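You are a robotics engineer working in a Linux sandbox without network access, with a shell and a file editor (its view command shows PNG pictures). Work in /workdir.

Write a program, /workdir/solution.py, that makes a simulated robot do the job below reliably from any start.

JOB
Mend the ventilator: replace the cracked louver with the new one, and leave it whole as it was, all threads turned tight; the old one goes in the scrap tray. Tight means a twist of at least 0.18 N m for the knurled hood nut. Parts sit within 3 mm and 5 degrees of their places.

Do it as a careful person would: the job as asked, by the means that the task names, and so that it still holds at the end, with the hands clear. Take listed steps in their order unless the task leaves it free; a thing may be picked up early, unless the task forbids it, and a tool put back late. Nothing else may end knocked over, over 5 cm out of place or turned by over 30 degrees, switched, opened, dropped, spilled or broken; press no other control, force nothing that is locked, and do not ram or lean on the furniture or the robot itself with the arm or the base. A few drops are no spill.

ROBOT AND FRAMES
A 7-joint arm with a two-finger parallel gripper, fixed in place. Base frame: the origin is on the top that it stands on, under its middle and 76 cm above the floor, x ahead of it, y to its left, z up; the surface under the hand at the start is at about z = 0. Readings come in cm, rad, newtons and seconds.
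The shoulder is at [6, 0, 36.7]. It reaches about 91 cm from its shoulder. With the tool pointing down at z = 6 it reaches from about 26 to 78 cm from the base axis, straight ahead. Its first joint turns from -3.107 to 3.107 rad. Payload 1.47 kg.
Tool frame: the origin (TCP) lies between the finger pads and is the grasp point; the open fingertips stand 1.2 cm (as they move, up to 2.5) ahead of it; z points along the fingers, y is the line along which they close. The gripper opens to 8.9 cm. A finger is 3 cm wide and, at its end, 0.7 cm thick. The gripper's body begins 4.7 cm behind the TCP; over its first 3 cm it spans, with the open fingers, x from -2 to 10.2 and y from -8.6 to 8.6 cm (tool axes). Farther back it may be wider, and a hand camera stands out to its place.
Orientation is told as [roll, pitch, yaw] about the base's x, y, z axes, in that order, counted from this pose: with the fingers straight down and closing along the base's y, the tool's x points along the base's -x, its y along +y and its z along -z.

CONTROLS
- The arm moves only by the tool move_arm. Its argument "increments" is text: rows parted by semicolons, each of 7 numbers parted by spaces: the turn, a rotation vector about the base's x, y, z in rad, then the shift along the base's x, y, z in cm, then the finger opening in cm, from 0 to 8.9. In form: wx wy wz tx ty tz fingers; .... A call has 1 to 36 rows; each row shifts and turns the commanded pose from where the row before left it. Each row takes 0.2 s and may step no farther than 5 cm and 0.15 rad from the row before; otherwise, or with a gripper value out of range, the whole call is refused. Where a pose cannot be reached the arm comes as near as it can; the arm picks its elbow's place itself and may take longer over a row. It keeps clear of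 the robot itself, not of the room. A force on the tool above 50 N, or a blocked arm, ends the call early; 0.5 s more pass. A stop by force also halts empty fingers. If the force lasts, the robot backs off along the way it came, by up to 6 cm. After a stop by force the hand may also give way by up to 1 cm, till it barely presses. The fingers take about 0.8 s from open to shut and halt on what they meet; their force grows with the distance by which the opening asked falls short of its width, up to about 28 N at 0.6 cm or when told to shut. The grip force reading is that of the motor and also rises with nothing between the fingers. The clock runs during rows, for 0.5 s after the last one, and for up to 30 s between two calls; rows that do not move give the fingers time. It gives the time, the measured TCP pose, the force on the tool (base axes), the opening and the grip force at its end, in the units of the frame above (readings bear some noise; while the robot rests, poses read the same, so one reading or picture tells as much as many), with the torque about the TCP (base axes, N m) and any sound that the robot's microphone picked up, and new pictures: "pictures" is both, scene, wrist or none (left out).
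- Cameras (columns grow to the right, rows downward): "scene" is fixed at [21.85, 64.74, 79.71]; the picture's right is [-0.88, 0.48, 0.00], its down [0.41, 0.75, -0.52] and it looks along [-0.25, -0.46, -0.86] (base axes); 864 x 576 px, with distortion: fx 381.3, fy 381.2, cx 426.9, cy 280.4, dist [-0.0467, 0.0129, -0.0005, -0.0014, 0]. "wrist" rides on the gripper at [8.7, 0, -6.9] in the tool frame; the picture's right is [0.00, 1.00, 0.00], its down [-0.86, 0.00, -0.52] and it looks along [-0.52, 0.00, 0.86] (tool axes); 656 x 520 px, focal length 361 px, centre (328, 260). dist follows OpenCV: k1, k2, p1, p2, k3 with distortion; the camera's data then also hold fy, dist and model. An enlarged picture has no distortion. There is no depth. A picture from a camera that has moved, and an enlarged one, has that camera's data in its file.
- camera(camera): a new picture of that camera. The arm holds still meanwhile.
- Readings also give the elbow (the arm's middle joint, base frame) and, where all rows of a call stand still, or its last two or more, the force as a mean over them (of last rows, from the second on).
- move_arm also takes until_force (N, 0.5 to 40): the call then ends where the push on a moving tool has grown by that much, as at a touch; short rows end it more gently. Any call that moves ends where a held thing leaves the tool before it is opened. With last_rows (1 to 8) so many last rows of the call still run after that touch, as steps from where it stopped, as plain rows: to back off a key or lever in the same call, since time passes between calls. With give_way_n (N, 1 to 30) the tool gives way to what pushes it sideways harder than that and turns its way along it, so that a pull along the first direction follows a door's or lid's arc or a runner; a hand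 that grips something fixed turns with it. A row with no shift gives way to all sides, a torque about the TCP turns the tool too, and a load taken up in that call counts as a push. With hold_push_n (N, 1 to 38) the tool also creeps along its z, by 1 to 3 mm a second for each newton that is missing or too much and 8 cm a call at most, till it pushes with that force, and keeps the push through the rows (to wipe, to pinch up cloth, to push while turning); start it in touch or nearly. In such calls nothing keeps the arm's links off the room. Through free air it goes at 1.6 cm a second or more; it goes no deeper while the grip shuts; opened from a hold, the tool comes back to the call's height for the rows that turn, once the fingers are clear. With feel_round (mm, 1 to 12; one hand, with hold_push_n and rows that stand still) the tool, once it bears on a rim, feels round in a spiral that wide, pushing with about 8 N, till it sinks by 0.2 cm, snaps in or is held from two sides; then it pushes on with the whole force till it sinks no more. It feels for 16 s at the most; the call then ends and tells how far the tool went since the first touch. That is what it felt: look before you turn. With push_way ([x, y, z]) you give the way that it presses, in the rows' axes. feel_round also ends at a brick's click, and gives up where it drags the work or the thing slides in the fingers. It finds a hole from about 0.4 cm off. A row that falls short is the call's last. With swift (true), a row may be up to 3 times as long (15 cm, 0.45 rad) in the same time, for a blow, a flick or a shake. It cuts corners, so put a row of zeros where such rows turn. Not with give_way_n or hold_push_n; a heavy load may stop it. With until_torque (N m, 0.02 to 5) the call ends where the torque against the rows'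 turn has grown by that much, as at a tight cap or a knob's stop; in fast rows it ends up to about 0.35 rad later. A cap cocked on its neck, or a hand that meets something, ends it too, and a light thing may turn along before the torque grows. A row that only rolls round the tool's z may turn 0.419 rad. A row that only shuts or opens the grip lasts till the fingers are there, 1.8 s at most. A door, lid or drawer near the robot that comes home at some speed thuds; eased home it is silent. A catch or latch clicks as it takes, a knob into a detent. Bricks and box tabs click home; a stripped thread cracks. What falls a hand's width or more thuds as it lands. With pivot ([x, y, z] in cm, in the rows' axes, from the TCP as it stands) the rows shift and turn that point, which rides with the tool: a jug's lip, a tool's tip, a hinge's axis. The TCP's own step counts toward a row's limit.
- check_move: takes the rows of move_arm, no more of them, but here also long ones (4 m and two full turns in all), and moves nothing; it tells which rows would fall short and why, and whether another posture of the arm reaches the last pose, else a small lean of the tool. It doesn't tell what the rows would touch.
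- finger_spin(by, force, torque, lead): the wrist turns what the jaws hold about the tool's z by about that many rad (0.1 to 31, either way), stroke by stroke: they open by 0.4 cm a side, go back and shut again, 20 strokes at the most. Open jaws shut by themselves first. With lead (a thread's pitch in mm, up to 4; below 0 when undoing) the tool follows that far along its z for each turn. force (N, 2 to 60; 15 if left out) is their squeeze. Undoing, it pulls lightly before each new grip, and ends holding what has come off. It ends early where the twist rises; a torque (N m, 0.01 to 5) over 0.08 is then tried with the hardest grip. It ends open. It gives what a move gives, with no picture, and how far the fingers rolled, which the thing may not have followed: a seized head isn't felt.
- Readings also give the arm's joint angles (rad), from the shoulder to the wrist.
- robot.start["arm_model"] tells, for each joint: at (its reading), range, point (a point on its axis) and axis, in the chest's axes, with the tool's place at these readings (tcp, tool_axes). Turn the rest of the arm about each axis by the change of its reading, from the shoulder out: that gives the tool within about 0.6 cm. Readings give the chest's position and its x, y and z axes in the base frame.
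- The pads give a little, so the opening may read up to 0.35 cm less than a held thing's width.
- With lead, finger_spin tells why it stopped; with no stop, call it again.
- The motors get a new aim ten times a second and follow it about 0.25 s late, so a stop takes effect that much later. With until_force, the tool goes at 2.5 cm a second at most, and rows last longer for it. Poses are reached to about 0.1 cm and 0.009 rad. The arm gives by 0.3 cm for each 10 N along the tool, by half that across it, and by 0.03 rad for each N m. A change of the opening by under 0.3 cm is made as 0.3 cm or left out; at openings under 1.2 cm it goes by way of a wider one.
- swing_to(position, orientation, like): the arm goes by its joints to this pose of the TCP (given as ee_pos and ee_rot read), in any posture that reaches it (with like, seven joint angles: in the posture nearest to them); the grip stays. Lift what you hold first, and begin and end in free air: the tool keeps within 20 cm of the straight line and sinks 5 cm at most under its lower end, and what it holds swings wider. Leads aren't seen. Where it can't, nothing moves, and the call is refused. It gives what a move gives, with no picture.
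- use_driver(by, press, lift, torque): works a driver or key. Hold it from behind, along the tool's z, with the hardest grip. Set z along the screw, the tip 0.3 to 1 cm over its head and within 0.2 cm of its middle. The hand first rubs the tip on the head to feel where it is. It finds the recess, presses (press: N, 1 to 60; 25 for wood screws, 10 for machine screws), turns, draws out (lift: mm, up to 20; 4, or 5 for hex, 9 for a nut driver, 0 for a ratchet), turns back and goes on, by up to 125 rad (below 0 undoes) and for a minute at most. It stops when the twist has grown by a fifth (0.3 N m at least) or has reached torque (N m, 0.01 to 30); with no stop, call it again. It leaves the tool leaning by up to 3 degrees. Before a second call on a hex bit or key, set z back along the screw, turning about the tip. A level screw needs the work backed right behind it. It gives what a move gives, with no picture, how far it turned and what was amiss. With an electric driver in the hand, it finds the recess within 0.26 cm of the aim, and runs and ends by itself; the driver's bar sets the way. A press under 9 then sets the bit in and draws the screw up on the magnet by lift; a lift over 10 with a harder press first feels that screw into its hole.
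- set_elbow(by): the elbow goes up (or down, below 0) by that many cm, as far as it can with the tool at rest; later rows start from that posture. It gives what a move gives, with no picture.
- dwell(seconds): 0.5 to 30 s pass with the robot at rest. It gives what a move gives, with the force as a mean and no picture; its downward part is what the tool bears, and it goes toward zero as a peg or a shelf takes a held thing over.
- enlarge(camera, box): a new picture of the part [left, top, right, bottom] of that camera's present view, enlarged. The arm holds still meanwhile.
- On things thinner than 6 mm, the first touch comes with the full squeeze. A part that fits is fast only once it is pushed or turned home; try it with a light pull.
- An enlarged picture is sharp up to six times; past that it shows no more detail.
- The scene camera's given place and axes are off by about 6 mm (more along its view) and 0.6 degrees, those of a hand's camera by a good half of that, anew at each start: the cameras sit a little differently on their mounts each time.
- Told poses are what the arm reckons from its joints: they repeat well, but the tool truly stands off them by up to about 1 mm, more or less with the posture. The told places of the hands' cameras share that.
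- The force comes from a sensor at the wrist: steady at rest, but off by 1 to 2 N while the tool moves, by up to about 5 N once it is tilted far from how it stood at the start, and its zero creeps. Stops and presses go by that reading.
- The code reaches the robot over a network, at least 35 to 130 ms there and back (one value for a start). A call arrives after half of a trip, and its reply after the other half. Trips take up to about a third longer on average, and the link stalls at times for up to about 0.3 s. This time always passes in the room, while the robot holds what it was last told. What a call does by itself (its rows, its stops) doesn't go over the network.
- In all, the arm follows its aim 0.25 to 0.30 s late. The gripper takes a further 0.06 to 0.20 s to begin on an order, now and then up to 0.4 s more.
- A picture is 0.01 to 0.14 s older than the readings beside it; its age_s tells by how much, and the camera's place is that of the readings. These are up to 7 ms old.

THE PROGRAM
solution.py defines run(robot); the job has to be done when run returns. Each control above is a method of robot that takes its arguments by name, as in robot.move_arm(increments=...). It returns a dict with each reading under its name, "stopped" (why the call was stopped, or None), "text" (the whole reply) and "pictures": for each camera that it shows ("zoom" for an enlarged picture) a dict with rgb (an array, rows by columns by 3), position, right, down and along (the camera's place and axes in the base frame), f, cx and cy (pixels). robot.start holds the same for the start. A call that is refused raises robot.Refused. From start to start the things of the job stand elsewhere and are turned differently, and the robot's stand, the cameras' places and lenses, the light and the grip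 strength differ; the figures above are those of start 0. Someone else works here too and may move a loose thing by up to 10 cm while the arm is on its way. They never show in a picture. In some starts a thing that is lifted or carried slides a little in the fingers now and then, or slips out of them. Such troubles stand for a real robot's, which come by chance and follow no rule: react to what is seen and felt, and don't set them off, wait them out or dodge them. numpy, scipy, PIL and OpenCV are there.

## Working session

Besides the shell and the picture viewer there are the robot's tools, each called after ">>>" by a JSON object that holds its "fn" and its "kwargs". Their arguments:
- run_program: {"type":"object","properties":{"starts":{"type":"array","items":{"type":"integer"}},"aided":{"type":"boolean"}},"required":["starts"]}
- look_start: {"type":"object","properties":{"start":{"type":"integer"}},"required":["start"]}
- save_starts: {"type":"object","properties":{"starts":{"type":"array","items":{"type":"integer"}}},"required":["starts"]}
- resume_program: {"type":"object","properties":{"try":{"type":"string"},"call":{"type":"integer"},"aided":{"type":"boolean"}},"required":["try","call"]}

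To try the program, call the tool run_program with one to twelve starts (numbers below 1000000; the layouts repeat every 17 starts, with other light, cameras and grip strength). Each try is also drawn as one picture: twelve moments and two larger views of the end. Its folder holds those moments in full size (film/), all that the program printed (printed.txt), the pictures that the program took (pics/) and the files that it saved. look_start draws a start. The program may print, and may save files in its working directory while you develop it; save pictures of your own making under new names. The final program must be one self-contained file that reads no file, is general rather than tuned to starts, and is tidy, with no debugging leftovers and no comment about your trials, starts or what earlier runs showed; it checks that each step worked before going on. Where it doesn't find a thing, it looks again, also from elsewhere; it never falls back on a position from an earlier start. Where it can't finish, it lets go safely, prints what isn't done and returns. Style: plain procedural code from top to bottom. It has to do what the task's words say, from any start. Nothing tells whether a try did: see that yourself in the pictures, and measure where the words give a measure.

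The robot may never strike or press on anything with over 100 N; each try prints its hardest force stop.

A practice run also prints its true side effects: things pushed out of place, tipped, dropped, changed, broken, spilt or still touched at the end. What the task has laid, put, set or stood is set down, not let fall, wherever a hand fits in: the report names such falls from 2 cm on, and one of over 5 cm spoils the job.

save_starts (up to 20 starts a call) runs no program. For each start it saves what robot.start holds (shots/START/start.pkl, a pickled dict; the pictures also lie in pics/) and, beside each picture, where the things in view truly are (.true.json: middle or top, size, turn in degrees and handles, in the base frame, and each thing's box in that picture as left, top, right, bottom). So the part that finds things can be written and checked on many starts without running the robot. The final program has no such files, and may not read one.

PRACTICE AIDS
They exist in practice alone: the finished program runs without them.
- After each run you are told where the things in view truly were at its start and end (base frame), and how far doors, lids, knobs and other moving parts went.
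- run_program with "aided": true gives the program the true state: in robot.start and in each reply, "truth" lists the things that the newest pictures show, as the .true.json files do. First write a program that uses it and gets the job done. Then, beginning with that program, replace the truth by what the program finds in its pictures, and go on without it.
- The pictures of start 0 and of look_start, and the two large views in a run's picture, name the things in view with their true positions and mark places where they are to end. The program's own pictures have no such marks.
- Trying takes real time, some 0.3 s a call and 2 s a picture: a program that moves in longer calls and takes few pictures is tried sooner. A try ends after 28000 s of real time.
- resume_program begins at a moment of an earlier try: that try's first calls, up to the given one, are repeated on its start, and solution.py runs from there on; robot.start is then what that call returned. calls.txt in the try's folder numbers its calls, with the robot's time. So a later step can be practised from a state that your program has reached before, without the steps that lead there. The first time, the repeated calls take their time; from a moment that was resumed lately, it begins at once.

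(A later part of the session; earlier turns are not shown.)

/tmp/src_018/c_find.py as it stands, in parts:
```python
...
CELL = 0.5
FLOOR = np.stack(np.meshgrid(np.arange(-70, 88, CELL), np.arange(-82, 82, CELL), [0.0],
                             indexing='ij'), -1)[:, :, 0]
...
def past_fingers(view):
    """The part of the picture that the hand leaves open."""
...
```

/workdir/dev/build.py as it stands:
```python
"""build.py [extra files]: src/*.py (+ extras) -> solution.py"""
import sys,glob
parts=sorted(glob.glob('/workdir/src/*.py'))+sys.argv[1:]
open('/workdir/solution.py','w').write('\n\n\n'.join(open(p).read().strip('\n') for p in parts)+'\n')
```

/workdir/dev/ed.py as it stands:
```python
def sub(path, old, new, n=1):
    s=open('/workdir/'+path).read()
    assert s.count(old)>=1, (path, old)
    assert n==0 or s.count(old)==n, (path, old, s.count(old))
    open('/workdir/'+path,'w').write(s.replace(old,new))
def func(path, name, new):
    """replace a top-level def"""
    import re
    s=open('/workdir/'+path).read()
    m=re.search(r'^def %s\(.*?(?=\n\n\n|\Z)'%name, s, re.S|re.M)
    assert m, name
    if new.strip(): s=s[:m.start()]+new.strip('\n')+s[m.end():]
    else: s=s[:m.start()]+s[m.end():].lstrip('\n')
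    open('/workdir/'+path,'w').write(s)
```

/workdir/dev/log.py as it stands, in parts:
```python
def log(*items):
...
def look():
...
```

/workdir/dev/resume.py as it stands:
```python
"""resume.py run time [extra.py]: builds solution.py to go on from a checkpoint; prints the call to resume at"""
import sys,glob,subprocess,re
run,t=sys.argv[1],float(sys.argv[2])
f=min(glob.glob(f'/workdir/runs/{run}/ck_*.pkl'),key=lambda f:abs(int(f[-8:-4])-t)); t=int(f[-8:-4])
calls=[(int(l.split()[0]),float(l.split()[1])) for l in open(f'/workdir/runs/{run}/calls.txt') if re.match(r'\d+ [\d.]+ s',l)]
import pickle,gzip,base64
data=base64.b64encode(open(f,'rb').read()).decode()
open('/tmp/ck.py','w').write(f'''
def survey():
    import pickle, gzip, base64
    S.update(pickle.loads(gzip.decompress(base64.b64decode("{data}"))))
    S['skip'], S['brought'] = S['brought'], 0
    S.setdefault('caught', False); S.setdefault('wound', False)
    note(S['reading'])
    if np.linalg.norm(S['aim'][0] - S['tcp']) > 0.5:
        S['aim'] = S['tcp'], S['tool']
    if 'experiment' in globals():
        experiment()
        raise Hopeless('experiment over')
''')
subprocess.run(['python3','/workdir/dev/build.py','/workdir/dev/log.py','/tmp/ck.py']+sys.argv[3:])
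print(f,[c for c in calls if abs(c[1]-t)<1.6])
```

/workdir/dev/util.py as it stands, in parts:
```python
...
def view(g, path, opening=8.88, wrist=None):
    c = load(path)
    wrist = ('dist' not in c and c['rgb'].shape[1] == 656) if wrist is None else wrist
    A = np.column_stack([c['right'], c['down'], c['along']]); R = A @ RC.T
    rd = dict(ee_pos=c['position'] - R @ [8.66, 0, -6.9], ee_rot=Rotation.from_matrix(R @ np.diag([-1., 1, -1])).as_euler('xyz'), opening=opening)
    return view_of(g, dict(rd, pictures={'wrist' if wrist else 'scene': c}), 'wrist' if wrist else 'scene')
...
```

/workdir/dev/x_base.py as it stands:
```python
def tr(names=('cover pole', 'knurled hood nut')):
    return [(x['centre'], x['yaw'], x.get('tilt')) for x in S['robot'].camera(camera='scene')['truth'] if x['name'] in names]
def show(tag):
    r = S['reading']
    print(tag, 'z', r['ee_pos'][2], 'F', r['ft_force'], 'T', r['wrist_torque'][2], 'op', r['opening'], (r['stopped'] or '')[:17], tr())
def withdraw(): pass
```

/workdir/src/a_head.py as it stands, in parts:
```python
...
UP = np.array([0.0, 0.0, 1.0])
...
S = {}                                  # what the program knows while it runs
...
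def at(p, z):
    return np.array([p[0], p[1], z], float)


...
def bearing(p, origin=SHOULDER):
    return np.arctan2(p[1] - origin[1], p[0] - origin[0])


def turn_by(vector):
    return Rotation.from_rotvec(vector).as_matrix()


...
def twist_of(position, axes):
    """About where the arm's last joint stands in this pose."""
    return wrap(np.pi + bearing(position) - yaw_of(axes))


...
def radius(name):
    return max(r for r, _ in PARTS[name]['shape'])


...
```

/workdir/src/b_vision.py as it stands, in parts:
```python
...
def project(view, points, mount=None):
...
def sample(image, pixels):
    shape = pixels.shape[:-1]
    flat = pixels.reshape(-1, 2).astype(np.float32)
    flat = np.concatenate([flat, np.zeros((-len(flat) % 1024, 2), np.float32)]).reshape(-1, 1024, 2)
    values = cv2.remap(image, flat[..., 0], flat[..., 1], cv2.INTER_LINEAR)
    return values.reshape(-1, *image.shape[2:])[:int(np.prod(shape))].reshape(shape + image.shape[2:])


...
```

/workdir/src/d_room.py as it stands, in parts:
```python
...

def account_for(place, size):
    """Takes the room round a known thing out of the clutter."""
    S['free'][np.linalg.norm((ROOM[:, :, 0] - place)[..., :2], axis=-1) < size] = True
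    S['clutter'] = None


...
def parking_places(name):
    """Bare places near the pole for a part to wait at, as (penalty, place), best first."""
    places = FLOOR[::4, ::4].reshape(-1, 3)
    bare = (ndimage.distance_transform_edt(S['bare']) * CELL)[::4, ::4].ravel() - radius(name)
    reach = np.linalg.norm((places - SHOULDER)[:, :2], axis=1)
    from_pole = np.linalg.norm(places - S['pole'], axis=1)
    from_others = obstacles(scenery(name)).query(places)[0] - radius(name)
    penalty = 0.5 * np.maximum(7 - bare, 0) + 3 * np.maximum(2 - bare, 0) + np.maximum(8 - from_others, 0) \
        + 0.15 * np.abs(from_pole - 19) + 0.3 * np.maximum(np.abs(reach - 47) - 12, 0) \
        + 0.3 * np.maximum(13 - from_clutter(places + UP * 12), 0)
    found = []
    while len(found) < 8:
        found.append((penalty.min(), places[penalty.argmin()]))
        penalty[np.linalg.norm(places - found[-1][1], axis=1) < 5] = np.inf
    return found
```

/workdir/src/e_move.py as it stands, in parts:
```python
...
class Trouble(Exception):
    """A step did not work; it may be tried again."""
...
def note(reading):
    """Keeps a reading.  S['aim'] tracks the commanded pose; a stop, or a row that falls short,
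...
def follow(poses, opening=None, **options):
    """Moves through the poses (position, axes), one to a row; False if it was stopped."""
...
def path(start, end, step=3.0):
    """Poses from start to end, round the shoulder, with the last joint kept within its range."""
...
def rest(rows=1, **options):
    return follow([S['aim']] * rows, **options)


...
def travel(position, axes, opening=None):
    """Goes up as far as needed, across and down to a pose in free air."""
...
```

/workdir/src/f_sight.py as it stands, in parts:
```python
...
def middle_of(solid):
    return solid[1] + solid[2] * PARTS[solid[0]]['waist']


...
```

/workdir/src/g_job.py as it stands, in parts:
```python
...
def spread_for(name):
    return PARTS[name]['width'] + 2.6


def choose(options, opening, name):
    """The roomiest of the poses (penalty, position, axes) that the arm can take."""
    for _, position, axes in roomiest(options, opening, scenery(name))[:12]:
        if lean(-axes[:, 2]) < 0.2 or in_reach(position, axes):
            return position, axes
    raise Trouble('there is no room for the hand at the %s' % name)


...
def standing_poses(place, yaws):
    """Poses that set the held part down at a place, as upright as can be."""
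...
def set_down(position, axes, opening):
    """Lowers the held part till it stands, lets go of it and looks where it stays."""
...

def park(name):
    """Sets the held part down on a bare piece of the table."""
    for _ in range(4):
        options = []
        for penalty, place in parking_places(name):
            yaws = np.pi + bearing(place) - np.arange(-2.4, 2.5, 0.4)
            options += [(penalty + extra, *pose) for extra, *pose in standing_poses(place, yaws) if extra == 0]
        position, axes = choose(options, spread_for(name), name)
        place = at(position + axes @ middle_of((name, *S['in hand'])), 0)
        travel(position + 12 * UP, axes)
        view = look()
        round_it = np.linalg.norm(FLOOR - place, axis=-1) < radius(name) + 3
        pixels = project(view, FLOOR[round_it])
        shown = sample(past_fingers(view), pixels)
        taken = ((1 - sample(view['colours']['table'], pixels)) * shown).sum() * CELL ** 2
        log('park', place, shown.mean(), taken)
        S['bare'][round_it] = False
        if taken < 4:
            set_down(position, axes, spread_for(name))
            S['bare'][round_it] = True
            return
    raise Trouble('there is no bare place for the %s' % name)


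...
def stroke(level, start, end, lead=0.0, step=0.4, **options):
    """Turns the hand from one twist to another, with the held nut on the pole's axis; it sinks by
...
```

```bash
cd /workdir && cat dev/t_part.py dev/t_like.py; grep -h " part nut" runs/031_*/log.txt | awk '{print $4,$5}' | sort -n | tr '\n' ';'; echo; grep -h "TROUBLE\|TEST\|TRUTH" runs/031_start12/log.txt | head -40
```

```text
import sys; sys.path.insert(0,'/workdir/dev')
from util import *
g=lib(); S=g['S']
g['log']=lambda *a: print('   ',*[np.round(x,2) if not isinstance(x,str) else x for x in a])
for run,t,name,p in [('018_start110',227,'new louver',None),('018_start110',264,'new louver',None),('018_start110',297,'new louver',None),('018_start113',222,'new louver',None),('018_start113',242,'new louver',None),('018_start114',282,'new louver',None)]:
    v=restore(g,look_at(run,t)); print(run,t,list(S['loose']))
    if name in S['loose']: print(g['sight_part'](v,name))
import sys; sys.path.insert(0,'/workdir/dev')
from util import *
np.set_printoptions(suppress=True,precision=2,linewidth=200)
g=lib(); S=g['S']; globals().update({k:v for k,v in g.items() if not k.startswith('__')})
for run in sys.argv[1:]:
  print(run)
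  for l in looks(run)[6:]:
    for n,s in l['loose'].items():
        if apart(l['ee_pos'],s[0])<3 and l['ee_pos'][2]<14 and not l['held'] and l['t']<480:
            v=restore(g,l); so=S['loose'][n]
            q,f=refit([v],so,[1,1],scenery(n))
            print('  %.0f'%l['t'],n,'%.2f'%q,'like %.2f'%likeness(v,f),f[1]-so[1], 'others',[(m,round(likeness(v,(m,f[1],UP)),2)) for m in ('nut','hood','new louver') if m!=n], '| nut on', [(m,round(likeness(v,('nut',o[1]+[.9,.6,0],UP)),2)) for m,o in S['loose'].items() if m!='nut' and in_picture(v,project(v,o[1]))])
0.03 0.54;0.09 0.11;0.30 0.94;0.34 0.32;0.43 0.90;0.44 0.94;0.49 0.89;0.51 0.50;0.52 0.88;0.52 0.91;0.53 0.87;0.55 0.92;0.55 0.92;0.56 0.87;0.56 0.91;0.57 0.83;0.58 0.90;0.59 0.83;0.60 0.91;0.60 0.93;0.60 0.94;0.61 0.85;0.61 0.94;0.61 0.94;0.62 0.59;0.62 0.88;0.62 0.88;0.63 0.84;0.64 0.71;0.64 0.86;0.65 0.90;0.66 0.76;0.66 0.92;0.67 0.84;0.67 0.95;0.68 0.81;0.69 0.90;0.69 0.93;0.71 0.82;0.72 0.91;0.80 0.88;0.82 0.92;0.87 0.94;0.90 0.91;0.97 0.75;
163 TEST drop 0.00 24
172 TRUTH []
245 TRUTH [[[36.50 36.30 1.70] 90]] [nut [37.70 36.46 1.66] [-1.00 -0.10 0.00]]
273 TRUTH [[[36.70 36.10 1.20] 0]] [nut [36.83 36.17 0.00] [0.00 0.00 1.00]]
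288 TRUTH [[[36.70 36.10 6.20] 0]]
289 TEST drop 0.90 12
299 TRUTH [[[45.90 29.10 1.60] 50]]
432 TROUBLE there is no room for the hand at the nut [50.99 27.51 17.01] 8.89 
434 TROUBLE there is no room for the hand at the nut [51.03 27.51 21.02] 8.89 
436 TROUBLE there is no room for the hand at the nut [51.00 27.50 25.02] 8.89 
438 TROUBLE there is no room for the hand at the nut [50.98 27.48 29.01] 8.89 
440 TROUBLE there is no room for the hand at the nut [51.01 27.50 33.07] 8.89 
441 TROUBLE there is no room for the hand at the nut [51.00 27.50 37.08] 8.89 
442 TROUBLE there is no room for the hand at the nut [50.98 27.51 38.00] 8.89 
443 TROUBLE there is no room for the hand at the nut [51.00 27.51 38.01] 8.89 
444 TROUBLE there is no room for the hand at the nut [50.99 27.51 38.01] 8.89 
445 TROUBLE there is no room for the hand at the nut [50.99 27.51 38.01] 8.89 
445 TRUTH [[[45.90 29.10 1.60] 50]]
```

```bash
cd /workdir && cat > /tmp/e1.py <<'EOF'
import sys; sys.path.insert(0,'/workdir/dev')
from ed import *
sub('src/d_room.py', '''def account_for(place, size):''', '''def looks_bare(view, patch):
    """Whether the picture shows no thing on these cells of the table.  A thing has sharp edges,
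    which the shadow of the hand has not."""
    step = np.linalg.norm(cv2.morphologyEx(view['rgb'], cv2.MORPH_GRADIENT, np.ones((3, 3), np.uint8)), axis=-1)
    edges = (step > 25) * (cv2.erode(view['colours']['table'], np.ones((7, 7), np.uint8)) < 0.3) * past_fingers(view)
    edges = cv2.dilate(edges.astype(np.float32), np.ones((9, 9), np.uint8))
    return sample(edges, project(view, FLOOR[patch])).sum() * CELL ** 2 < 2


def account_for(place, size):''')
func('src/g_job.py', 'park', '''
def park(name):
    """Sets the held part down on a bare piece of the table."""
    for _ in range(4):
        options = []
        for penalty, place in parking_places(name):
            yaws = np.pi + bearing(place) - np.arange(-2.4, 2.5, 0.4)
            options += [(penalty + extra, *pose) for extra, *pose in standing_poses(place, yaws) if extra == 0]
        position, axes = choose(options, spread_for(name), name)
        place = at(position + axes @ middle_of((name, *S['in hand'])), 0)
        travel(position + 12 * UP, axes)
        patch = np.linalg.norm(FLOOR - place, axis=-1) < radius(name) + 2.5
        bare = looks_bare(look(), patch)
        log('park', place, bare)
        S['bare'][patch] = False
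        if bare:
            set_down(position, axes, spread_for(name))
            S['bare'][patch] = True
            return
    raise Trouble('there is no bare place for the %s' % name)
''')
sub('src/d_room.py', '''0.3 * np.maximum(np.abs(reach - 47) - 12, 0)''', '''0.3 * np.maximum(np.abs(reach - 46) - 9, 0)''')
EOF
python3 /tmp/e1.py && python3 dev/build.py dev/log.py && python3 -c "import solution"
```

```text
(no output)
```

>>> {"fn": "run_program", "kwargs": {"starts": [118,119,120,121,122,123,124,3]}}

```text
start 118: the program ran to its end; ended at 459 s after 225 calls; force stops 0; side effects: none; picture: runs/032_start118/film.png
truly, at the start (base frame, cm): cover pole middle [51.1, 29.5, 9.9], turned -118.0 degrees; louver middle [35.3, 24.2, 1.7], turned -139.0 degrees; rain hood middle [51.1, 29.5, 16.9], turned -118.0 degrees; knurled hood nut middle [51.1, 29.5, 19.7], turned -118.0 degrees; cracked louver middle [51.1, 29.5, 14.2], turned -118.0 degrees; scrap tray top [58.3, 45.6, 0.4], turned -135.0 degrees
truly, at the end (base frame, cm): cover pole middle [50.9, 29.6, 9.9], turned -120.0 degrees; louver middle [50.9, 29.6, 14.2], turned -159.0 degrees; rain hood middle [50.9, 29.7, 16.9], turned -120.0 degrees; knurled hood nut middle [50.9, 29.6, 19.7], turned -28.0 degrees; cracked louver middle [58.1, 45.7, 2.1], turned -169.0 degrees; scrap tray top [58.3, 45.6, 0.4], turned -135.0 degrees; scrap tray middle [58.3, 45.6, 1.4], turned -135.0 degrees
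The ventilator is mended.

start 119: the program ran to its end; ended at 468 s after 225 calls; force stops 0; side effects: none; picture: runs/032_start119/film.png
truly, at the start (base frame, cm): cover pole middle [54.7, 26.6, 9.9], turned -140.0 degrees; louver middle [36.0, 36.2, 1.7], turned -143.0 degrees; rain hood middle [54.8, 26.6, 16.9], turned -140.0 degrees; knurled hood nut middle [54.7, 26.6, 19.7], turned -140.0 degrees; cracked louver middle [54.8, 26.6, 14.2], turned -140.0 degrees; scrap tray top [58.3, 45.6, 0.4], turned -135.0 degrees; cover pole leaflet middle [28.9, -10.9, 13.3], turned -128.0 degrees
truly, at the end (base frame, cm): cover pole middle [54.8, 26.7, 9.9], turned -141.0 degrees; louver middle [54.8, 26.8, 14.2], turned -167.0 degrees; rain hood middle [54.8, 26.7, 16.9], turned -148.0 degrees; knurled hood nut middle [54.8, 26.7, 19.7], turned -45.0 degrees; cracked louver middle [58.3, 45.8, 2.1], turned 173.0 degrees; scrap tray top [58.3, 45.6, 0.4], turned -135.0 degrees; scrap tray middle [58.3, 45.6, 1.4], turned -135.0 degrees; blue canvas swatch middle [74.0, 5.4, 1.5], turned 135.0 degrees
Trying again: the hood is not where it was
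The ventilator is mended.

start 120: the program ran to its end; ended at 453 s after 218 calls; force stops 0; side effects: none; picture: runs/032_start120/film.png
truly, at the start (base frame, cm): cover pole middle [33.8, -35.3, 9.9], turned 15.0 degrees; louver middle [56.9, -50.6, 1.7], turned 139.0 degrees; rain hood middle [33.8, -35.3, 16.9], turned 15.0 degrees; knurled hood nut middle [33.8, -35.3, 19.7], turned 15.0 degrees; cracked louver middle [33.8, -35.3, 14.2], turned 15.0 degrees; scrap tray top [16.5, -41.0, 0.4], turned 0.0 degrees; blue canvas swatch middle [33.8, -1.5, 1.5], turned -90.0 degrees; grey canvas swatch middle [42.3, -1.5, 1.5], turned -90.0 degrees; teal canvas swatch middle [25.3, -1.5, 1.5], turned -90.0 degrees; swatch rest middle [29.5, -1.5, 0.7], turned -90.0 degrees
truly, at the end (base frame, cm): cover pole middle [33.8, -35.3, 9.9], turned 15.0 degrees; louver middle [33.8, -35.4, 14.2], turned -94.0 degrees; rain hood middle [33.8, -35.4, 16.9], turned -12.0 degrees; knurled hood nut middle [33.8, -35.3, 19.7], turned -158.0 degrees; cracked louver middle [16.5, -40.9, 2.1], turned -22.0 degrees; scrap tray top [16.5, -41.0, 0.4], turned 0.0 degrees; scrap tray middle [16.5, -41.0, 1.4], turned 0.0 degrees
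Trying again: the hood is not where it was
The ventilator is mended.

start 121: the program ran to its end; ended at 477 s after 237 calls; force stops 0; side effects: none; picture: runs/032_start121/film.png
truly, at the start (base frame, cm): cover pole middle [52.9, 24.8, 9.9], turned -130.0 degrees; louver middle [47.4, 40.0, 1.7], turned -58.0 degrees; rain hood middle [52.9, 24.8, 16.9], turned -130.0 degrees; knurled hood nut middle [52.9, 24.8, 19.7], turned -130.0 degrees; cracked louver middle [52.9, 24.8, 14.2], turned -130.0 degrees; scrap tray top [58.3, 45.6, 0.4], turned -135.0 degrees
truly, at the end (base frame, cm): cover pole middle [52.9, 24.9, 9.9], turned -129.0 degrees; louver middle [52.9, 24.9, 14.2], turned -75.0 degrees; rain hood middle [52.9, 24.9, 16.9], turned -126.0 degrees; knurled hood nut middle [52.9, 24.9, 19.7], turned -32.0 degrees; cracked louver middle [58.1, 45.8, 2.1], turned -176.0 degrees; scrap tray top [58.3, 45.6, 0.4], turned -135.0 degrees; scrap tray middle [58.3, 45.6, 1.4], turned -135.0 degrees; blue canvas swatch middle [74.0, 5.4, 1.5], turned 135.0 degrees
Trying again: the fingers missed the hood
Trying again: the hood is not where it was
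The ventilator is mended.

start 122: the program ran to its end; ended at 498 s after 253 calls; force stops 0; side effects: none; picture: runs/032_start122/film.png
truly, at the start (base frame, cm): cover pole middle [45.0, 25.2, 9.9], turned -126.0 degrees; louver middle [25.8, 17.6, 1.7], turned -16.0 degrees; rain hood middle [45.0, 25.2, 16.9], turned -126.0 degrees; knurled hood nut middle [45.0, 25.2, 19.7], turned -126.0 degrees; cracked louver middle [45.0, 25.2, 14.2], turned -126.0 degrees; scrap tray top [61.9, 35.0, 0.4], turned -135.0 degrees; cover pole leaflet middle [32.5, -16.7, 13.3], turned -141.0 degrees
truly, at the end (base frame, cm): cover pole middle [45.3, 25.0, 9.9], turned -162.0 degrees; louver middle [45.4, 25.0, 14.2], turned -37.0 degrees; rain hood middle [45.3, 25.0, 16.9], turned -174.0 degrees; knurled hood nut middle [45.3, 25.0, 19.7], turned 32.0 degrees; cracked louver middle [61.7, 35.0, 2.1], turned -170.0 degrees; scrap tray top [61.9, 35.0, 0.4], turned -135.0 degrees; scrap tray middle [61.9, 35.0, 1.4], turned -135.0 degrees
The ventilator is mended.

start 123: the program ran to its end; ended at 444 s after 223 calls; force stops 0; side effects: none; picture: runs/032_start123/film.png
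truly, at the start (base frame, cm): cover pole middle [56.0, 9.5, 9.9], turned -114.0 degrees; louver middle [45.3, 19.0, 1.7], turned 111.0 degrees; rain hood middle [56.0, 9.5, 16.9], turned -114.0 degrees; knurled hood nut middle [56.0, 9.5, 19.7], turned -114.0 degrees; cracked louver middle [56.0, 9.5, 14.2], turned -114.0 degrees; scrap tray top [58.3, 31.5, 0.4], turned -135.0 degrees; scrap tray middle [58.3, 31.5, 1.4], turned -135.0 degrees
truly, at the end (base frame, cm): cover pole middle [56.1, 9.5, 9.9], turned -114.0 degrees; louver middle [56.1, 9.6, 14.2], turned 116.0 degrees; rain hood middle [56.1, 9.5, 16.9], turned -102.0 degrees; knurled hood nut middle [56.1, 9.5, 19.7], turned 78.0 degrees; cracked louver middle [58.3, 31.6, 2.1], turned -143.0 degrees; scrap tray top [58.3, 31.5, 0.4], turned -135.0 degrees; scrap tray middle [58.3, 31.5, 1.4], turned -135.0 degrees; blue canvas swatch middle [74.0, -8.7, 1.5], turned 135.0 degrees; teal canvas swatch middle [80.0, -2.7, 1.5], turned 135.0 degrees; grey canvas swatch middle [68.0, -14.7, 1.5], turned 135.0 degrees; swatch rest middle [77.1, -5.7, 0.7], turned 135.0 degrees
The ventilator is mended.

start 124: the program ran to its end; ended at 454 s after 224 calls; force stops 0; side effects: none; picture: runs/032_start124/film.png
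truly, at the start (base frame, cm): cover pole middle [41.7, 33.3, 9.9], turned 78.0 degrees; louver middle [53.2, 50.5, 1.7], turned 1.0 degrees; rain hood middle [41.7, 33.3, 16.9], turned 78.0 degrees; knurled hood nut middle [41.7, 33.3, 19.7], turned 78.0 degrees; cracked louver middle [41.7, 33.3, 14.2], turned 78.0 degrees; scrap tray top [51.0, 16.5, 0.4], turned 90.0 degrees
truly, at the end (base frame, cm): cover pole middle [41.7, 33.3, 9.9], turned 78.0 degrees; louver middle [41.7, 33.4, 14.2], turned -61.0 degrees; rain hood middle [41.7, 33.2, 16.9], turned 79.0 degrees; knurled hood nut middle [41.7, 33.3, 19.7], turned 175.0 degrees; cracked louver middle [50.6, 16.4, 2.1], turned 66.0 degrees; scrap tray top [51.0, 16.5, 0.4], turned 90.0 degrees; scrap tray middle [51.0, 16.5, 1.4], turned 90.0 degrees
The ventilator is mended.

start 3: the program ran to its end; ended at 467 s after 234 calls; force stops 0; side effects: none; picture: runs/032_start3/film.png
truly, at the start (base frame, cm): cover pole middle [45.0, 25.2, 9.9], turned -126.0 degrees; louver middle [25.8, 17.6, 1.7], turned -16.0 degrees; rain hood middle [45.0, 25.2, 16.9], turned -126.0 degrees; knurled hood nut middle [45.0, 25.2, 19.7], turned -126.0 degrees; cracked louver middle [45.0, 25.2, 14.2], turned -126.0 degrees; scrap tray top [61.9, 35.0, 0.4], turned -135.0 degrees
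truly, at the end (base frame, cm): cover pole middle [45.0, 25.2, 9.9], turned -126.0 degrees; louver middle [45.1, 25.3, 14.2], turned -24.0 degrees; rain hood middle [45.1, 25.3, 16.9], turned -139.0 degrees; knurled hood nut middle [45.0, 25.2, 19.7], turned 69.0 degrees; cracked louver middle [61.7, 35.2, 2.1], turned 179.0 degrees; scrap tray top [61.9, 35.0, 0.4], turned -135.0 degrees; scrap tray middle [61.9, 35.0, 1.4], turned -135.0 degrees
Trying again: the hood is not where it was
The ventilator is mended.
```

```bash
cd /workdir && cat runs/032_start122/log.txt | cut -c1-200
```

```text
31 mount [45.04 25.22 0.78 -0.21 -0.92 0.01 -0.00 0.01 -0.00 0.00] 0.92
31 pole [45.05 25.21 -0.01 0.00] 0.86
31 tray [62.02 35.21 0.00] 0.80 0.97
31 new louver 0.96 [new louver [25.78 17.65 0.00] [0.00 0.00 1.00]]
31 STEP nut set_aside
41 pole [45.06 25.24 0.01 0.02] 0.83
41 on rod nut 0.75 0.98 18.48
79 pole [45.04 25.27 0.02 0.00] 0.75
79 on rod nut 0.69 0.97 18.72
112 pole [45.06 25.28 0.00 -0.00] 0.80
112 on rod nut 0.66 0.96 19.00
124 pull 0.00 [0.60 -1.10 -0.10] True
140 pull 0.00 [2.80 -2.40 0.10] True
158 pull 0.47 [0.10 -0.30 -0.30] False
160   held? 0.81 0.81 [0.06 0.00 2.81] [-0.00 -0.00 -1.00]
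160   held? 0.81 0.81 [0.06 0.00 2.82] [-0.00 0.00 -1.00]
160 held nut 0.81 [-0.00 0.00 2.87] [-0.00 -0.00 -1.00]
167 park [58.00 12.00 0.00] True
173 set down nut -0.08
176   bore 0.86 0.97
176 part nut 0.79 0.94 [58.09 12.09 0.00] [0.00 0.00 1.00]
176 STEP hood set_aside
181 pole [45.01 25.22 -0.00 -0.01] 0.95
190   held? 0.79 0.82 [0.03 -0.00 4.31] [0.00 -0.00 -1.00]
190   held? 0.79 0.82 [0.03 -0.00 4.31] [0.01 0.00 -1.00]
190 held hood 0.79 [0.00 -0.00 4.34] [0.00 -0.00 -1.00]
195 park [44.00 46.00 0.00] True
200 set down hood 0.03
204 part hood 0.85 0.99 [43.99 46.02 0.00] [0.00 0.00 1.00]
204 STEP cracked louver discard
208 pole [45.02 25.22 -0.05 -0.02] 0.91
221   held? 0.81 0.82 [0.00 -0.00 2.90] [-0.00 0.00 -1.00]
221   held? 0.81 0.83 [0.01 -0.00 2.90] [-0.00 0.00 -1.00]
221 held cracked louver 0.81 [0.01 -0.00 2.89] [-0.00 0.00 -1.00]
224 tray [61.82 35.07 0.00] 0.78 0.99
229 tray [61.72 35.14 0.00] 0.78 0.98
236 set down cracked louver 0.10
239 part cracked louver 0.81 0.99 [61.67 35.09 0.40] [0.00 0.00 1.00]
239 STEP new louver install
246 part new louver 0.87 0.98 [25.79 17.65 0.00] [0.00 0.00 1.00]
254   held? 0.79 0.84 [0.56 0.00 2.82] [-0.29 -0.00 -0.96]
254   held? 0.79 0.83 [0.57 0.00 2.82] [-0.29 -0.00 -0.96]
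254 held new louver 0.79 [0.51 0.00 2.86] [-0.29 -0.00 -0.96]
257 park [28.00 30.00 0.00] True
262 set down new louver 0.07
266 part new louver 0.86 0.98 [28.04 29.99 0.00] [0.00 0.00 1.00]
271 part new louver 0.82 1.00 [28.03 30.00 0.00] [0.00 0.00 1.00]
279   held? 0.78 0.78 [0.13 0.00 2.91] [0.00 0.00 -1.00]
279   held? 0.78 0.78 [0.14 -0.00 2.91] [-0.00 0.00 -1.00]
279 held new louver 0.78 [0.07 0.00 2.95] [0.00 0.00 -1.00]
283   held? 0.76 0.80 [0.13 0.00 2.91] [0.00 0.00 -1.00]
283   held? 0.76 0.81 [0.13 0.00 2.91] [-0.00 0.00 -1.00]
283 held new louver 0.76 [0.07 0.00 2.95] [0.00 0.00 -1.00]
283 pole [45.04 25.25 0.00 0.00] 0.86
292 find rod new louver [0.00 0.00] 0.04
296 pole [45.03 25.23 0.03 0.01] 0.87
296 on rod new louver 0.95 0.99 12.46
296 STEP hood install
301 part hood 0.86 0.99 [44.01 46.03 0.00] [0.00 0.00 1.00]
309   held? 0.78 0.81 [0.05 0.00 4.36] [0.00 0.00 -1.00]
309   held? 0.78 0.82 [0.06 -0.00 4.36] [-0.00 -0.00 -1.00]
309 held hood 0.78 [0.03 -0.00 4.39] [0.00 0.00 -1.00]
314   held? 0.78 0.78 [0.05 -0.00 4.37] [-0.00 0.00 -1.00]
314   held? 0.78 0.77 [0.04 -0.00 4.37] [0.00 0.00 -1.00]
314 held hood 0.78 [0.03 0.00 4.38] [-0.00 0.00 -1.00]
314 pole [45.00 25.25 0.02 0.03] 0.92
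321 find rod hood [0.00 0.00] 0.02
325 pole [45.03 25.26 0.02 0.03] 0.95
325 on rod hood 0.96 1.00 15.27
325 STEP nut fasten
330   bore 0.86 0.97
330 part nut 0.78 0.93 [58.10 12.08 0.00] [0.00 0.00 1.00]
337   held? 0.77 0.77 [-0.04 0.00 2.90] [0.00 0.00 -1.00]
337   held? 0.77 0.77 [-0.05 0.00 2.91] [0.01 -0.00 -1.00]
337 held nut 0.77 [-0.01 0.00 2.88] [0.00 0.00 -1.00]
344   held? 0.76 0.74 [-0.04 0.00 2.91] [0.00 0.00 -1.00]
344   held? 0.76 0.74 [-0.02 0.00 2.89] [-0.00 0.00 -1.00]
344 held nut 0.76 [-0.01 0.00 2.88] [0.00 0.00 -1.00]
344 pole [45.04 25.21 0.00 0.04] 0.87
350 find rod nut [0.00 0.00] 0.02
359 pull 0.00 [-0.70 -0.30 -1.00] True
365 pole [45.04 25.18 0.02 0.04] 0.77
365 on rod nut 0.68 0.96 19.12
400 pole [45.05 25.21 0.02 0.02] 0.84
400 on rod nut 0.65 0.97 18.84
439 pole [45.07 25.22 0.01 0.02] 0.83
439 on rod nut 0.66 0.98 18.58
460 tight 0.20 -1.23 -1.33 [-0.20 -0.50 -0.40] 3.37 28.20
461 tight 0.23 -1.18 -1.38 [0.00 -0.50 -0.30] 3.37 27.60
462 tight 0.21 -1.13 -1.43 [-0.10 -0.10 -0.10] 3.37 28.30
463 tight 0.13 -1.08 -1.48 [0.20 -0.10 -0.20] 3.31 28.10
465 tight 0.22 -1.03 -1.53 [-0.40 -0.70 -0.10] 3.31 27.90
467 tight 0.18 -0.98 -1.58 [0.10 -0.80 -0.10] 3.31 27.70
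468 tight 0.08 -0.93 -1.63 [-0.90 -0.40 -1.60] 3.28 28.00
469 tight 0.05 -0.88 -1.68 [1.30 0.10 -4.40] 3.28 27.70
470 tight 0.05 -0.83 -1.73 [-1.00 1.30 -1.30] 3.28 27.80
471 tight 0.12 -0.78 -1.78 [0.70 -2.10 -0.60] 3.28 27.80
472 tight 0.03 -0.73 -1.83 [-2.40 0.50 -0.40] 3.28 28.00
473 tight 0.01 -0.68 -1.88 [1.70 -1.00 -0.30] 3.28 27.90
474 tight 0.03 -0.63 -1.93 [-2.20 -1.50 -0.40] 3.28 28.20
475 tight 0.03 -0.58 -1.98 [0.50 2.50 -1.30] 3.28 27.80
484 tight 0.04 -2.19 -0.36 [0.50 4.10 -0.30] 3.28 25.80
485 tight 0.03 -2.14 -0.42 [4.20 1.80 0.00] 3.28 25.70
486 tight 0.08 -2.09 -0.47 [3.40 -2.20 -0.30] 3.28 25.80
487 tight 0.10 -2.04 -0.52 [-0.70 -4.70 1.10] 3.28 26.00
488 tight 0.10 -1.99 -0.56 [-4.00 -2.60 2.30] 3.28 26.20
489 tight 0.25 -1.94 -0.61 [-2.90 -0.10 1.10] 3.28 26.30
490 tight 0.21 -1.89 -0.66 [-3.30 -0.80 1.10] 3.28 25.70
491 tight 0.35 -1.84 -0.70 [-3.30 -0.50 0.80] 3.28 25.40
492 tight 0.41 -1.79 -0.75 [-3.20 -0.60 1.20] 3.28 25.60
496 pole [45.33 24.91 0.01 0.04] 0.78
496 on rod nut 0.70 0.98 18.38
```

```bash
cd /workdir && for r in runs/032_*; do echo $r; grep -h "tight\|TROUBLE\|SOUND\|SWING" $r/log.txt | cut -c1-130; done
```

```text
runs/032_start118
451 tight 0.26 -1.92 -0.63 [-1.00 -2.00 0.80] 3.27 25.20
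452 tight 0.16 -1.87 -0.68 [-0.90 -2.40 0.20] 3.27 26.00
453 tight 0.44 -1.82 -0.72 [-0.20 -1.00 -0.10] 3.27 25.70
454 tight 0.50 -1.77 -0.77 [-0.80 -1.20 0.40] 3.27 25.50
runs/032_start119
292 TROUBLE the hood is not where it was [19.99 34.03 9.31] 5.84 
458 tight 0.14 -1.24 -1.39 [0.70 -0.40 -0.40] 3.29 27.90
459 tight 0.19 -1.19 -1.44 [-0.70 -0.50 0.10] 3.29 28.10
460 tight 0.32 -1.14 -1.48 [0.90 0.40 -0.30] 3.29 27.60
461 tight 0.38 -1.09 -1.54 [-0.80 -0.50 1.00] 3.29 28.30
462 tight 0.31 -1.04 -1.58 [-1.00 0.60 -0.30] 3.29 27.50
runs/032_start120
275 TROUBLE the hood is not where it was [18.04 -59.94 9.38] 5.80 
444 tight 0.18 -1.25 -2.79 [0.00 -0.30 1.70] 3.32 28.30
445 tight 0.22 -1.20 -2.84 [-0.50 0.50 2.00] 3.32 28.20
446 tight 0.27 -1.15 -2.89 [0.00 -0.70 1.10] 3.32 27.80
447 tight 0.32 -1.10 -2.94 [-0.60 -0.30 2.00] 3.32 27.80
448 tight 0.43 -1.05 -2.98 [-0.20 -1.10 0.30] 3.28 27.60
runs/032_start121
298 TROUBLE the fingers missed the hood [31.98 42.03 4.39] 5.85 
302 TROUBLE the hood is not where it was [31.97 42.02 9.30] 5.85 
468 tight 0.20 -1.34 -1.30 [0.40 0.80 -0.10] 3.37 27.30
468 tight 0.20 -1.29 -1.34 [0.10 0.80 -0.10] 3.37 27.30
470 tight 0.30 -1.24 -1.40 [0.70 0.40 0.40] 3.37 27.40
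470 tight 0.25 -1.19 -1.44 [0.40 0.50 0.20] 3.37 27.20
472 tight 0.40 -1.14 -1.49 [-0.40 0.10 0.50] 3.37 27.30
runs/032_start122
460 tight 0.20 -1.23 -1.33 [-0.20 -0.50 -0.40] 3.37 28.20
461 tight 0.23 -1.18 -1.38 [0.00 -0.50 -0.30] 3.37 27.60
462 tight 0.21 -1.13 -1.43 [-0.10 -0.10 -0.10] 3.37 28.30
463 tight 0.13 -1.08 -1.48 [0.20 -0.10 -0.20] 3.31 28.10
465 tight 0.22 -1.03 -1.53 [-0.40 -0.70 -0.10] 3.31 27.90
467 tight 0.18 -0.98 -1.58 [0.10 -0.80 -0.10] 3.31 27.70
468 tight 0.08 -0.93 -1.63 [-0.90 -0.40 -1.60] 3.28 28.00
469 tight 0.05 -0.88 -1.68 [1.30 0.10 -4.40] 3.28 27.70
470 tight 0.05 -0.83 -1.73 [-1.00 1.30 -1.30] 3.28 27.80
471 tight 0.12 -0.78 -1.78 [0.70 -2.10 -0.60] 3.28 27.80
472 tight 0.03 -0.73 -1.83 [-2.40 0.50 -0.40] 3.28 28.00
473 tight 0.01 -0.68 -1.88 [1.70 -1.00 -0.30] 3.28 27.90
474 tight 0.03 -0.63 -1.93 [-2.20 -1.50 -0.40] 3.28 28.20
475 tight 0.03 -0.58 -1.98 [0.50 2.50 -1.30] 3.28 27.80
484 tight 0.04 -2.19 -0.36 [0.50 4.10 -0.30] 3.28 25.80
485 tight 0.03 -2.14 -0.42 [4.20 1.80 0.00] 3.28 25.70
486 tight 0.08 -2.09 -0.47 [3.40 -2.20 -0.30] 3.28 25.80
487 tight 0.10 -2.04 -0.52 [-0.70 -4.70 1.10] 3.28 26.00
488 tight 0.10 -1.99 -0.56 [-4.00 -2.60 2.30] 3.28 26.20
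489 tight 0.25 -1.94 -0.61 [-2.90 -0.10 1.10] 3.28 26.30
490 tight 0.21 -1.89 -0.66 [-3.30 -0.80 1.10] 3.28 25.70
491 tight 0.35 -1.84 -0.70 [-3.30 -0.50 0.80] 3.28 25.40
492 tight 0.41 -1.79 -0.75 [-3.20 -0.60 1.20] 3.28 25.60
runs/032_start123
433 tight 0.19 -1.22 -1.72 [-0.60 -0.70 0.20] 3.34 27.80
434 tight 0.21 -1.17 -1.76 [0.20 -0.50 -0.30] 3.34 28.00
435 tight 0.24 -1.12 -1.81 [0.20 -0.20 -0.40] 3.34 27.70
436 tight 0.13 -1.07 -1.87 [0.60 -0.10 -0.50] 3.31 27.80
437 tight 0.31 -1.02 -1.91 [0.30 0.30 -0.10] 3.31 27.70
438 tight 0.35 -0.97 -1.96 [-0.30 -0.20 0.30] 3.31 28.40
439 tight 0.43 -0.92 -2.01 [0.10 -0.40 -0.50] 3.31 28.40
runs/032_start124
444 tight 0.15 -1.23 -1.16 [0.30 -0.70 0.00] 3.32 26.40
445 tight 0.19 -1.18 -1.20 [1.00 0.30 -0.20] 3.32 26.50
446 tight 0.24 -1.13 -1.25 [0.80 0.10 -0.40] 3.32 26.50
447 tight 0.30 -1.08 -1.30 [-0.10 -0.50 0.70] 3.32 26.80
448 tight 0.37 -1.03 -1.35 [0.30 -0.50 -0.10] 3.32 26.30
runs/032_start3
279 TROUBLE the hood is not where it was [37.99 43.96 9.35] 5.79 
458 tight 0.19 -1.35 -1.20 [-0.90 -1.40 1.70] 3.40 28.50
459 tight 0.24 -1.30 -1.25 [-0.30 -0.70 1.40] 3.40 27.80
460 tight 0.25 -1.25 -1.30 [0.50 -0.30 0.80] 3.40 27.70
461 tight 0.35 -1.20 -1.34 [-0.60 -1.00 1.30] 3.40 27.70
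462 tight 0.35 -1.15 -1.40 [-0.10 -0.60 0.90] 3.40 28.00
```

```bash
cd /workdir && cat dev/x_tight.py; ls runs/032_start122 runs/018_start114; tail -32 runs/032_start122/calls.txt | cut -c1-250; grep -h "tight" runs/018_*/log.txt | cut -c1-90 | head -90
```

```text
def experiment():
    S.update(held=None, opening=5.0); S['on'] = ['new louver', 'hood', 'nut']; S['nut foot'] = 18.5
    travel(at(S['pole'], 25.5), twisted(S['pole'], 1.0), 5.0)
    sight_nut(); show('free')
    level = grip_nut(1.0); t = 1.0; show('grip')
    for k in range(16):
        stroke(level, t, t - 0.025); t -= 0.025; show('off')
runs/018_start114:
calls.txt
ck_0030.pkl
ck_0176.pkl
ck_0208.pkl
ck_0244.pkl
ck_0292.pkl
ck_0310.pkl
ck_0323.pkl
ck_0340.pkl
ck_0352.pkl
ck_0440.pkl
ck_0542.pkl
ck_0637.pkl
ck_0737.pkl
film
film.png
log.txt
looks.txt
pics
printed.txt
solution.py

runs/032_start122:
calls.txt
ck_0031.pkl
ck_0176.pkl
ck_0204.pkl
ck_0239.pkl
ck_0279.pkl
ck_0296.pkl
ck_0309.pkl
ck_0325.pkl
ck_0337.pkl
film
film.png
log.txt
looks.txt
pics
printed.txt
solution.py
222 460.3 s move_arm
223 461.3 s move_arm
224 462.3 s move_arm
225 463.3 s move_arm
226 465.1 s move_arm
227 466.9 s move_arm
228 467.9 s move_arm
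229 468.9 s move_arm
230 469.9 s move_arm
231 470.9 s move_arm
232 471.9 s move_arm
233 472.9 s move_arm
234 473.9 s move_arm
235 474.9 s move_arm
236 477.4 s move_arm
237 479.2 s move_arm
238 480.0 s move_arm
239 481.8 s move_arm
240 482.9 s move_arm
241 483.9 s move_arm
242 485.1 s move_arm
243 486.1 s move_arm
244 487.1 s move_arm
245 488.1 s move_arm
246 489.1 s move_arm
247 490.1 s move_arm
248 491.1 s move_arm
249 492.1 s move_arm
250 493.9 s move_arm
251 495.1 s move_arm
252 495.9 s move_arm
253 497.5 s move_arm
463 tight 0.20 -1.31 -1.27 [-2.70 -2.30 1.00] 3.33 27.90
464 tight 0.21 -1.26 -1.32 [-3.00 -1.80 0.90] 3.33 28.80
465 tight 0.11 -1.21 -1.37 [0.30 -0.60 0.00] 3.33 28.50
466 tight 0.24 -1.16 -1.42 [0.10 -1.20 0.80] 3.33 27.90
467 tight 0.36 -1.11 -1.46 [-0.40 -0.70 0.60] 3.33 28.30
480 tight 0.24 -1.21 -2.08 [0.50 -0.20 0.20] 3.35 27.70
481 tight 0.22 -1.16 -2.12 [0.30 -0.40 0.90] 3.35 27.00
482 tight 0.36 -1.11 -2.17 [0.30 -0.50 0.10] 3.35 28.00
488 tight 0.14 -1.33 -0.30 [0.80 1.40 0.40] 3.40 27.90
489 tight 0.22 -1.28 -0.35 [1.00 -0.10 0.80] 3.40 28.00
490 tight 0.27 -1.23 -0.39 [0.90 1.00 0.30] 3.40 27.90
491 tight 0.32 -1.18 -0.44 [0.40 0.20 0.50] 3.40 27.80
492 tight 0.37 -1.13 -0.49 [0.50 0.40 0.50] 3.40 28.00
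415 tight 0.15 -1.25 -1.36 [0.30 0.10 0.60] 3.36 28.30
416 tight 0.15 -1.20 -1.40 [-0.20 -0.30 0.90] 3.36 27.90
417 tight 0.23 -1.15 -1.45 [-1.70 -2.00 1.40] 3.36 27.80
418 tight 0.25 -1.10 -1.50 [-1.90 -2.60 1.50] 3.36 28.10
419 tight 0.27 -1.05 -1.55 [-1.30 -2.60 1.60] 3.36 26.80
420 tight 0.40 -1.00 -1.60 [0.10 -0.90 0.90] 3.36 28.00
435 tight 0.25 -1.15 -2.34 [-1.40 -2.40 -0.20] 3.36 27.20
436 tight 0.28 -1.10 -2.39 [-2.00 -2.00 0.40] 3.36 27.90
437 tight 0.19 -1.05 -2.44 [-1.70 -2.30 0.10] 3.36 27.20
439 tight 0.28 -1.00 -2.49 [-2.20 -0.50 -0.10] 3.36 27.60
440 tight 0.40 -0.95 -2.53 [-2.30 1.10 0.60] 3.40 28.00
439 tight 0.22 -1.67 -1.13 [0.30 0.10 -0.40] 3.40 28.00
440 tight 0.27 -1.62 -1.18 [-0.80 -0.90 1.00] 3.40 27.60
441 tight 0.32 -1.57 -1.22 [0.60 -0.50 -0.20] 3.40 28.10
442 tight 0.37 -1.52 -1.27 [-1.00 -0.70 0.10] 3.40 28.20
855 tight 0.19 -1.19 -1.46 [-0.40 -0.60 0.30] 3.40 28.10
856 tight 0.23 -1.14 -1.51 [0.60 -0.10 -0.20] 3.40 28.00
857 tight 0.17 -1.09 -1.56 [0.50 0.40 -0.50] 3.40 27.70
858 tight 0.29 -1.04 -1.60 [1.10 0.40 -0.40] 3.40 28.10
859 tight 0.28 -0.99 -1.66 [0.00 -0.10 -0.40] 3.36 28.10
860 tight 0.17 -0.94 -1.71 [0.70 0.50 -0.20] 3.36 27.80
861 tight 0.16 -0.89 -1.76 [0.50 0.50 -0.60] 3.32 27.90
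862 tight 0.35 -0.84 -1.81 [0.40 -0.10 -0.30] 3.32 27.70
425 tight 0.32 -1.18 -1.31 [-1.90 -2.90 1.30] 3.28 27.60
426 tight 0.35 -1.13 -1.36 [-0.30 -1.00 0.50] 3.28 27.60
479 tight 0.19 -1.35 -1.06 [-0.20 0.30 0.50] 3.39 24.30
480 tight 0.25 -1.30 -1.11 [0.00 0.70 0.40] 3.39 24.20
481 tight 0.30 -1.25 -1.16 [-0.60 -0.50 0.30] 3.39 24.90
482 tight 0.37 -1.20 -1.20 [-0.20 0.10 0.30] 3.39 24.90
519 tight 0.18 -1.26 -1.12 [-0.90 -1.80 0.70] 3.37 28.10
520 tight 0.21 -1.21 -1.17 [-1.50 -1.70 1.50] 3.37 27.80
521 tight 0.13 -1.16 -1.22 [-1.50 -1.10 0.70] 3.32 27.60
522 tight 0.27 -1.11 -1.27 [0.10 0.90 0.40] 3.32 28.20
523 tight 0.22 -1.06 -1.31 [0.00 0.90 0.40] 3.32 28.30
524 tight 0.28 -1.01 -1.36 [0.30 1.50 0.30] 3.32 28.00
526 tight 0.37 -0.96 -1.41 [0.50 0.90 0.20] 3.28 27.90
```

```bash
cd /workdir && sed -n 215,224p runs/032_start122/calls.txt && cat > /tmp/x.py <<'EOF'
def experiment():
    S.update(held='nut', opening=0.0); S['on'] = ['new louver', 'hood', 'nut']; S['nut foot'] = 18.5
    S['in hand'] = 2.8 * UP, -UP
    S['pole'] = np.array([45.07, 25.22, 0])
    S['aim'] = S['tcp'], S['tool']
    level = S['tcp'][2]; t = twist_of(*S['aim']); show('start')
    for k in range(10):
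        stroke(level, t, t + 0.05); t += 0.05
        ts = [S['reading']['wrist_torque'][2]]
        for _ in range(3):
            rest(1); ts.append(S['reading']['wrist_torque'][2])
        for _ in range(2):
            rest(4); ts.append(S['reading']['wrist_torque'][2])
        for _ in range(2):
            note(S['robot'].dwell(seconds=1.0)); ts.append(S['reading']['wrist_torque'][2])
        print(ts); show('on')
    print(S['reading']['text'])
EOF
python3 dev/resume.py 032_start122 337 dev/x_base.py /tmp/x.py
```

```text
215 442.1 s move_arm
216 449.3 s move_arm
217 450.9 s move_arm
218 454.2 s move_arm
219 455.0 s move_arm
220 456.8 s move_arm
221 459.3 s move_arm
222 460.3 s move_arm
223 461.3 s move_arm
224 462.3 s move_arm
/workdir/runs/032_start122/ck_0337.pkl [(168, 336.5), (169, 337.3)]
```

>>> {"fn": "resume_program", "kwargs": {"try": "032_start122", "call": 221, "aided": true}}

```text
start 122: the program ran to its end; ended at 556 s after 91 calls; force stops 0; side effects: wj hood nut is still touched; picture: runs/033_start122/film.png
truly, at the start (base frame, cm): cover pole middle [45.0, 25.2, 9.9], turned -126.0 degrees; louver middle [25.8, 17.6, 1.7], turned -16.0 degrees; rain hood middle [45.0, 25.2, 16.9], turned -126.0 degrees; knurled hood nut middle [45.0, 25.2, 19.7], turned -126.0 degrees; cracked louver middle [45.0, 25.2, 14.2], turned -126.0 degrees; scrap tray top [61.9, 35.0, 0.4], turned -135.0 degrees; cover pole leaflet middle [32.5, -16.7, 13.3], turned -141.0 degrees
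truly, at the end (base frame, cm): cover pole middle [44.9, 25.3, 9.9], turned -136.0 degrees; louver middle [45.0, 25.4, 14.2], turned -11.0 degrees; rain hood middle [45.0, 25.3, 16.9], turned -148.0 degrees; knurled hood nut middle [45.0, 25.3, 19.7], turned 62.0 degrees; cracked louver middle [61.7, 35.0, 2.1], turned -170.0 degrees; scrap tray top [61.9, 35.0, 0.4], turned -135.0 degrees; scrap tray middle [61.9, 35.0, 1.4], turned -135.0 degrees
start z 21.36 F [0.3, -0.1, -0.3] T -0.12 op 3.37 stopped in row 9: [([45.0, 25.2, 9.9], -126.0, 0), ([45.0, 25.2, 19.7], 80.0, 0)]
[0.2, 0.14, 0.2, 0.1, 0.08, 0.08, 0.04, 0.02]
on z 21.36 F [-0.8, -0.8, 0.8] T 0.02 op 3.37  [([45.0, 25.2, 9.9], -126.0, 0), ([45.0, 25.2, 19.7], 79.0, 0)]
[0.26, 0.22, 0.12, 0.15, 0.1, 0.04, 0.13, 0.0]
on z 21.35 F [0.2, -0.3, -0.5] T 0.0 op 3.37  [([45.0, 25.2, 9.9], -126.0, 0), ([45.0, 25.2, 19.7], 76.0, 0)]
[0.23, 0.15, 0.12, 0.1, 0.12, 0.04, 0.11, 0.03]
on z 21.32 F [0.3, 0.1, -0.3] T 0.03 op 3.37  [([45.0, 25.2, 9.9], -126.0, 0), ([45.0, 25.2, 19.7], 76.0, 0)]
[0.14, 0.14, 0.0, 0.06, -0.1, -0.13, 0.01, -0.01]
on z 21.29 F [-0.5, 0.1, -0.3] T -0.01 op 3.31  [([45.0, 25.2, 9.9], -126.0, 0), ([45.0, 25.2, 19.7], 76.0, 0)]
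[0.12, 0.16, 0.14, 0.11, 0.08, 0.01, 0.06, 0.06]
on z 21.3 F [0.4, 0.6, -0.3] T 0.06 op 3.31  [([45.0, 25.2, 9.9], -126.0, 0), ([45.0, 25.2, 19.7], 75.0, 0)]
[0.09, 0.05, 0.03, -0.04, 0.05, -0.01, 0.02, -0.01]
on z 21.29 F [1.7, 0.1, -0.4] T -0.01 op 3.31  [([45.1, 25.2, 9.9], -126.0, 0), ([45.1, 25.2, 19.7], 72.0, 0)]
[0.16, 0.22, 0.04, 0.04, 0.03, 0.01, 0.02, 0.0]
on z 21.29 F [-2.5, 0.1, -0.8] T 0.0 op 3.28  [([45.0, 25.1, 9.9], -128.0, 0), ([45.0, 25.1, 19.7], 70.0, 0)]
[0.05, 0.04, 0.02, 0.02, 0.01, 0.02, 0.02, 0.03]
on z 21.34 F [2.3, -0.8, -1.1] T 0.03 op 3.28  [([45.2, 25.2, 9.9], -131.0, 0), ([45.2, 25.2, 19.7], 67.0, 0)]
[0.09, 0.07, 0.07, 0.08, 0.06, 0.05, 0.07, 0.07]
on z 21.32 F [0.3, -2.8, -0.8] T 0.07 op 3.28  [([45.1, 25.1, 9.9], -133.0, 0), ([45.1, 25.1, 19.7], 65.0, 0)]
[0.05, 0.03, 0.03, 0.01, 0.01, 0.02, 0.02, 0.03]
on z 21.32 F [-2.7, 0.8, -0.7] T 0.03 op 3.28  [([44.9, 25.3, 9.9], -136.0, 0), ([45.0, 25.3, 19.7], 62.0, 0)]
clock: 555.5
ee_pos: [44.99, 25.37, 21.32]
ee_rot: [-0.007, -0.003, -1.78]
ft_force: [-2.7, 0.8, -0.7]
mean force: [-2.61, 0.5, -0.77]
wrist_torque: [0.07, 0.04, 0.03]
opening: 3.28
finger_force: 27.3
joint angles: [0.241, 0.155, 0.342, 2.213, -0.07, 0.789, -0.733]
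elbow: [14.71, 4.0, 64.9]
chest position: [0.0, -0.02, 36.7]
chest axes: [[1.0, 0.0, -0.0001], [0.0, 1.0, -0.0001], [0.0001, 0.0001, 1.0]]
Stopped: experiment over. Not done: take the nut off; take the hood off; put the cracked louver in the scrap tray; put the new louver on; put the hood on; screw the nut on tight.
```

```bash
cd /workdir && cat > /tmp/x.py <<'EOF'
def experiment():
    S.update(held='nut', opening=0.0); S['on'] = ['new louver', 'hood', 'nut']; S['nut foot'] = 18.5
    S['in hand'] = 2.8 * UP, -UP
    S['pole'] = np.array([45.07, 25.22, 0])
    S['aim'] = S['tcp'], S['tool']
    level = S['tcp'][2]; t = twist_of(*S['aim']); show('start')
    for k in range(14):
        position, axes = S['aim']
        follow([(position, turn_by(-0.05 * UP) @ axes)], hold_push_n=6)
        show('on')
    print(S['reading']['text'])
EOF
python3 dev/resume.py 032_start122 337 dev/x_base.py /tmp/x.py
```

```text
/workdir/runs/032_start122/ck_0337.pkl [(168, 336.5), (169, 337.3)]
```

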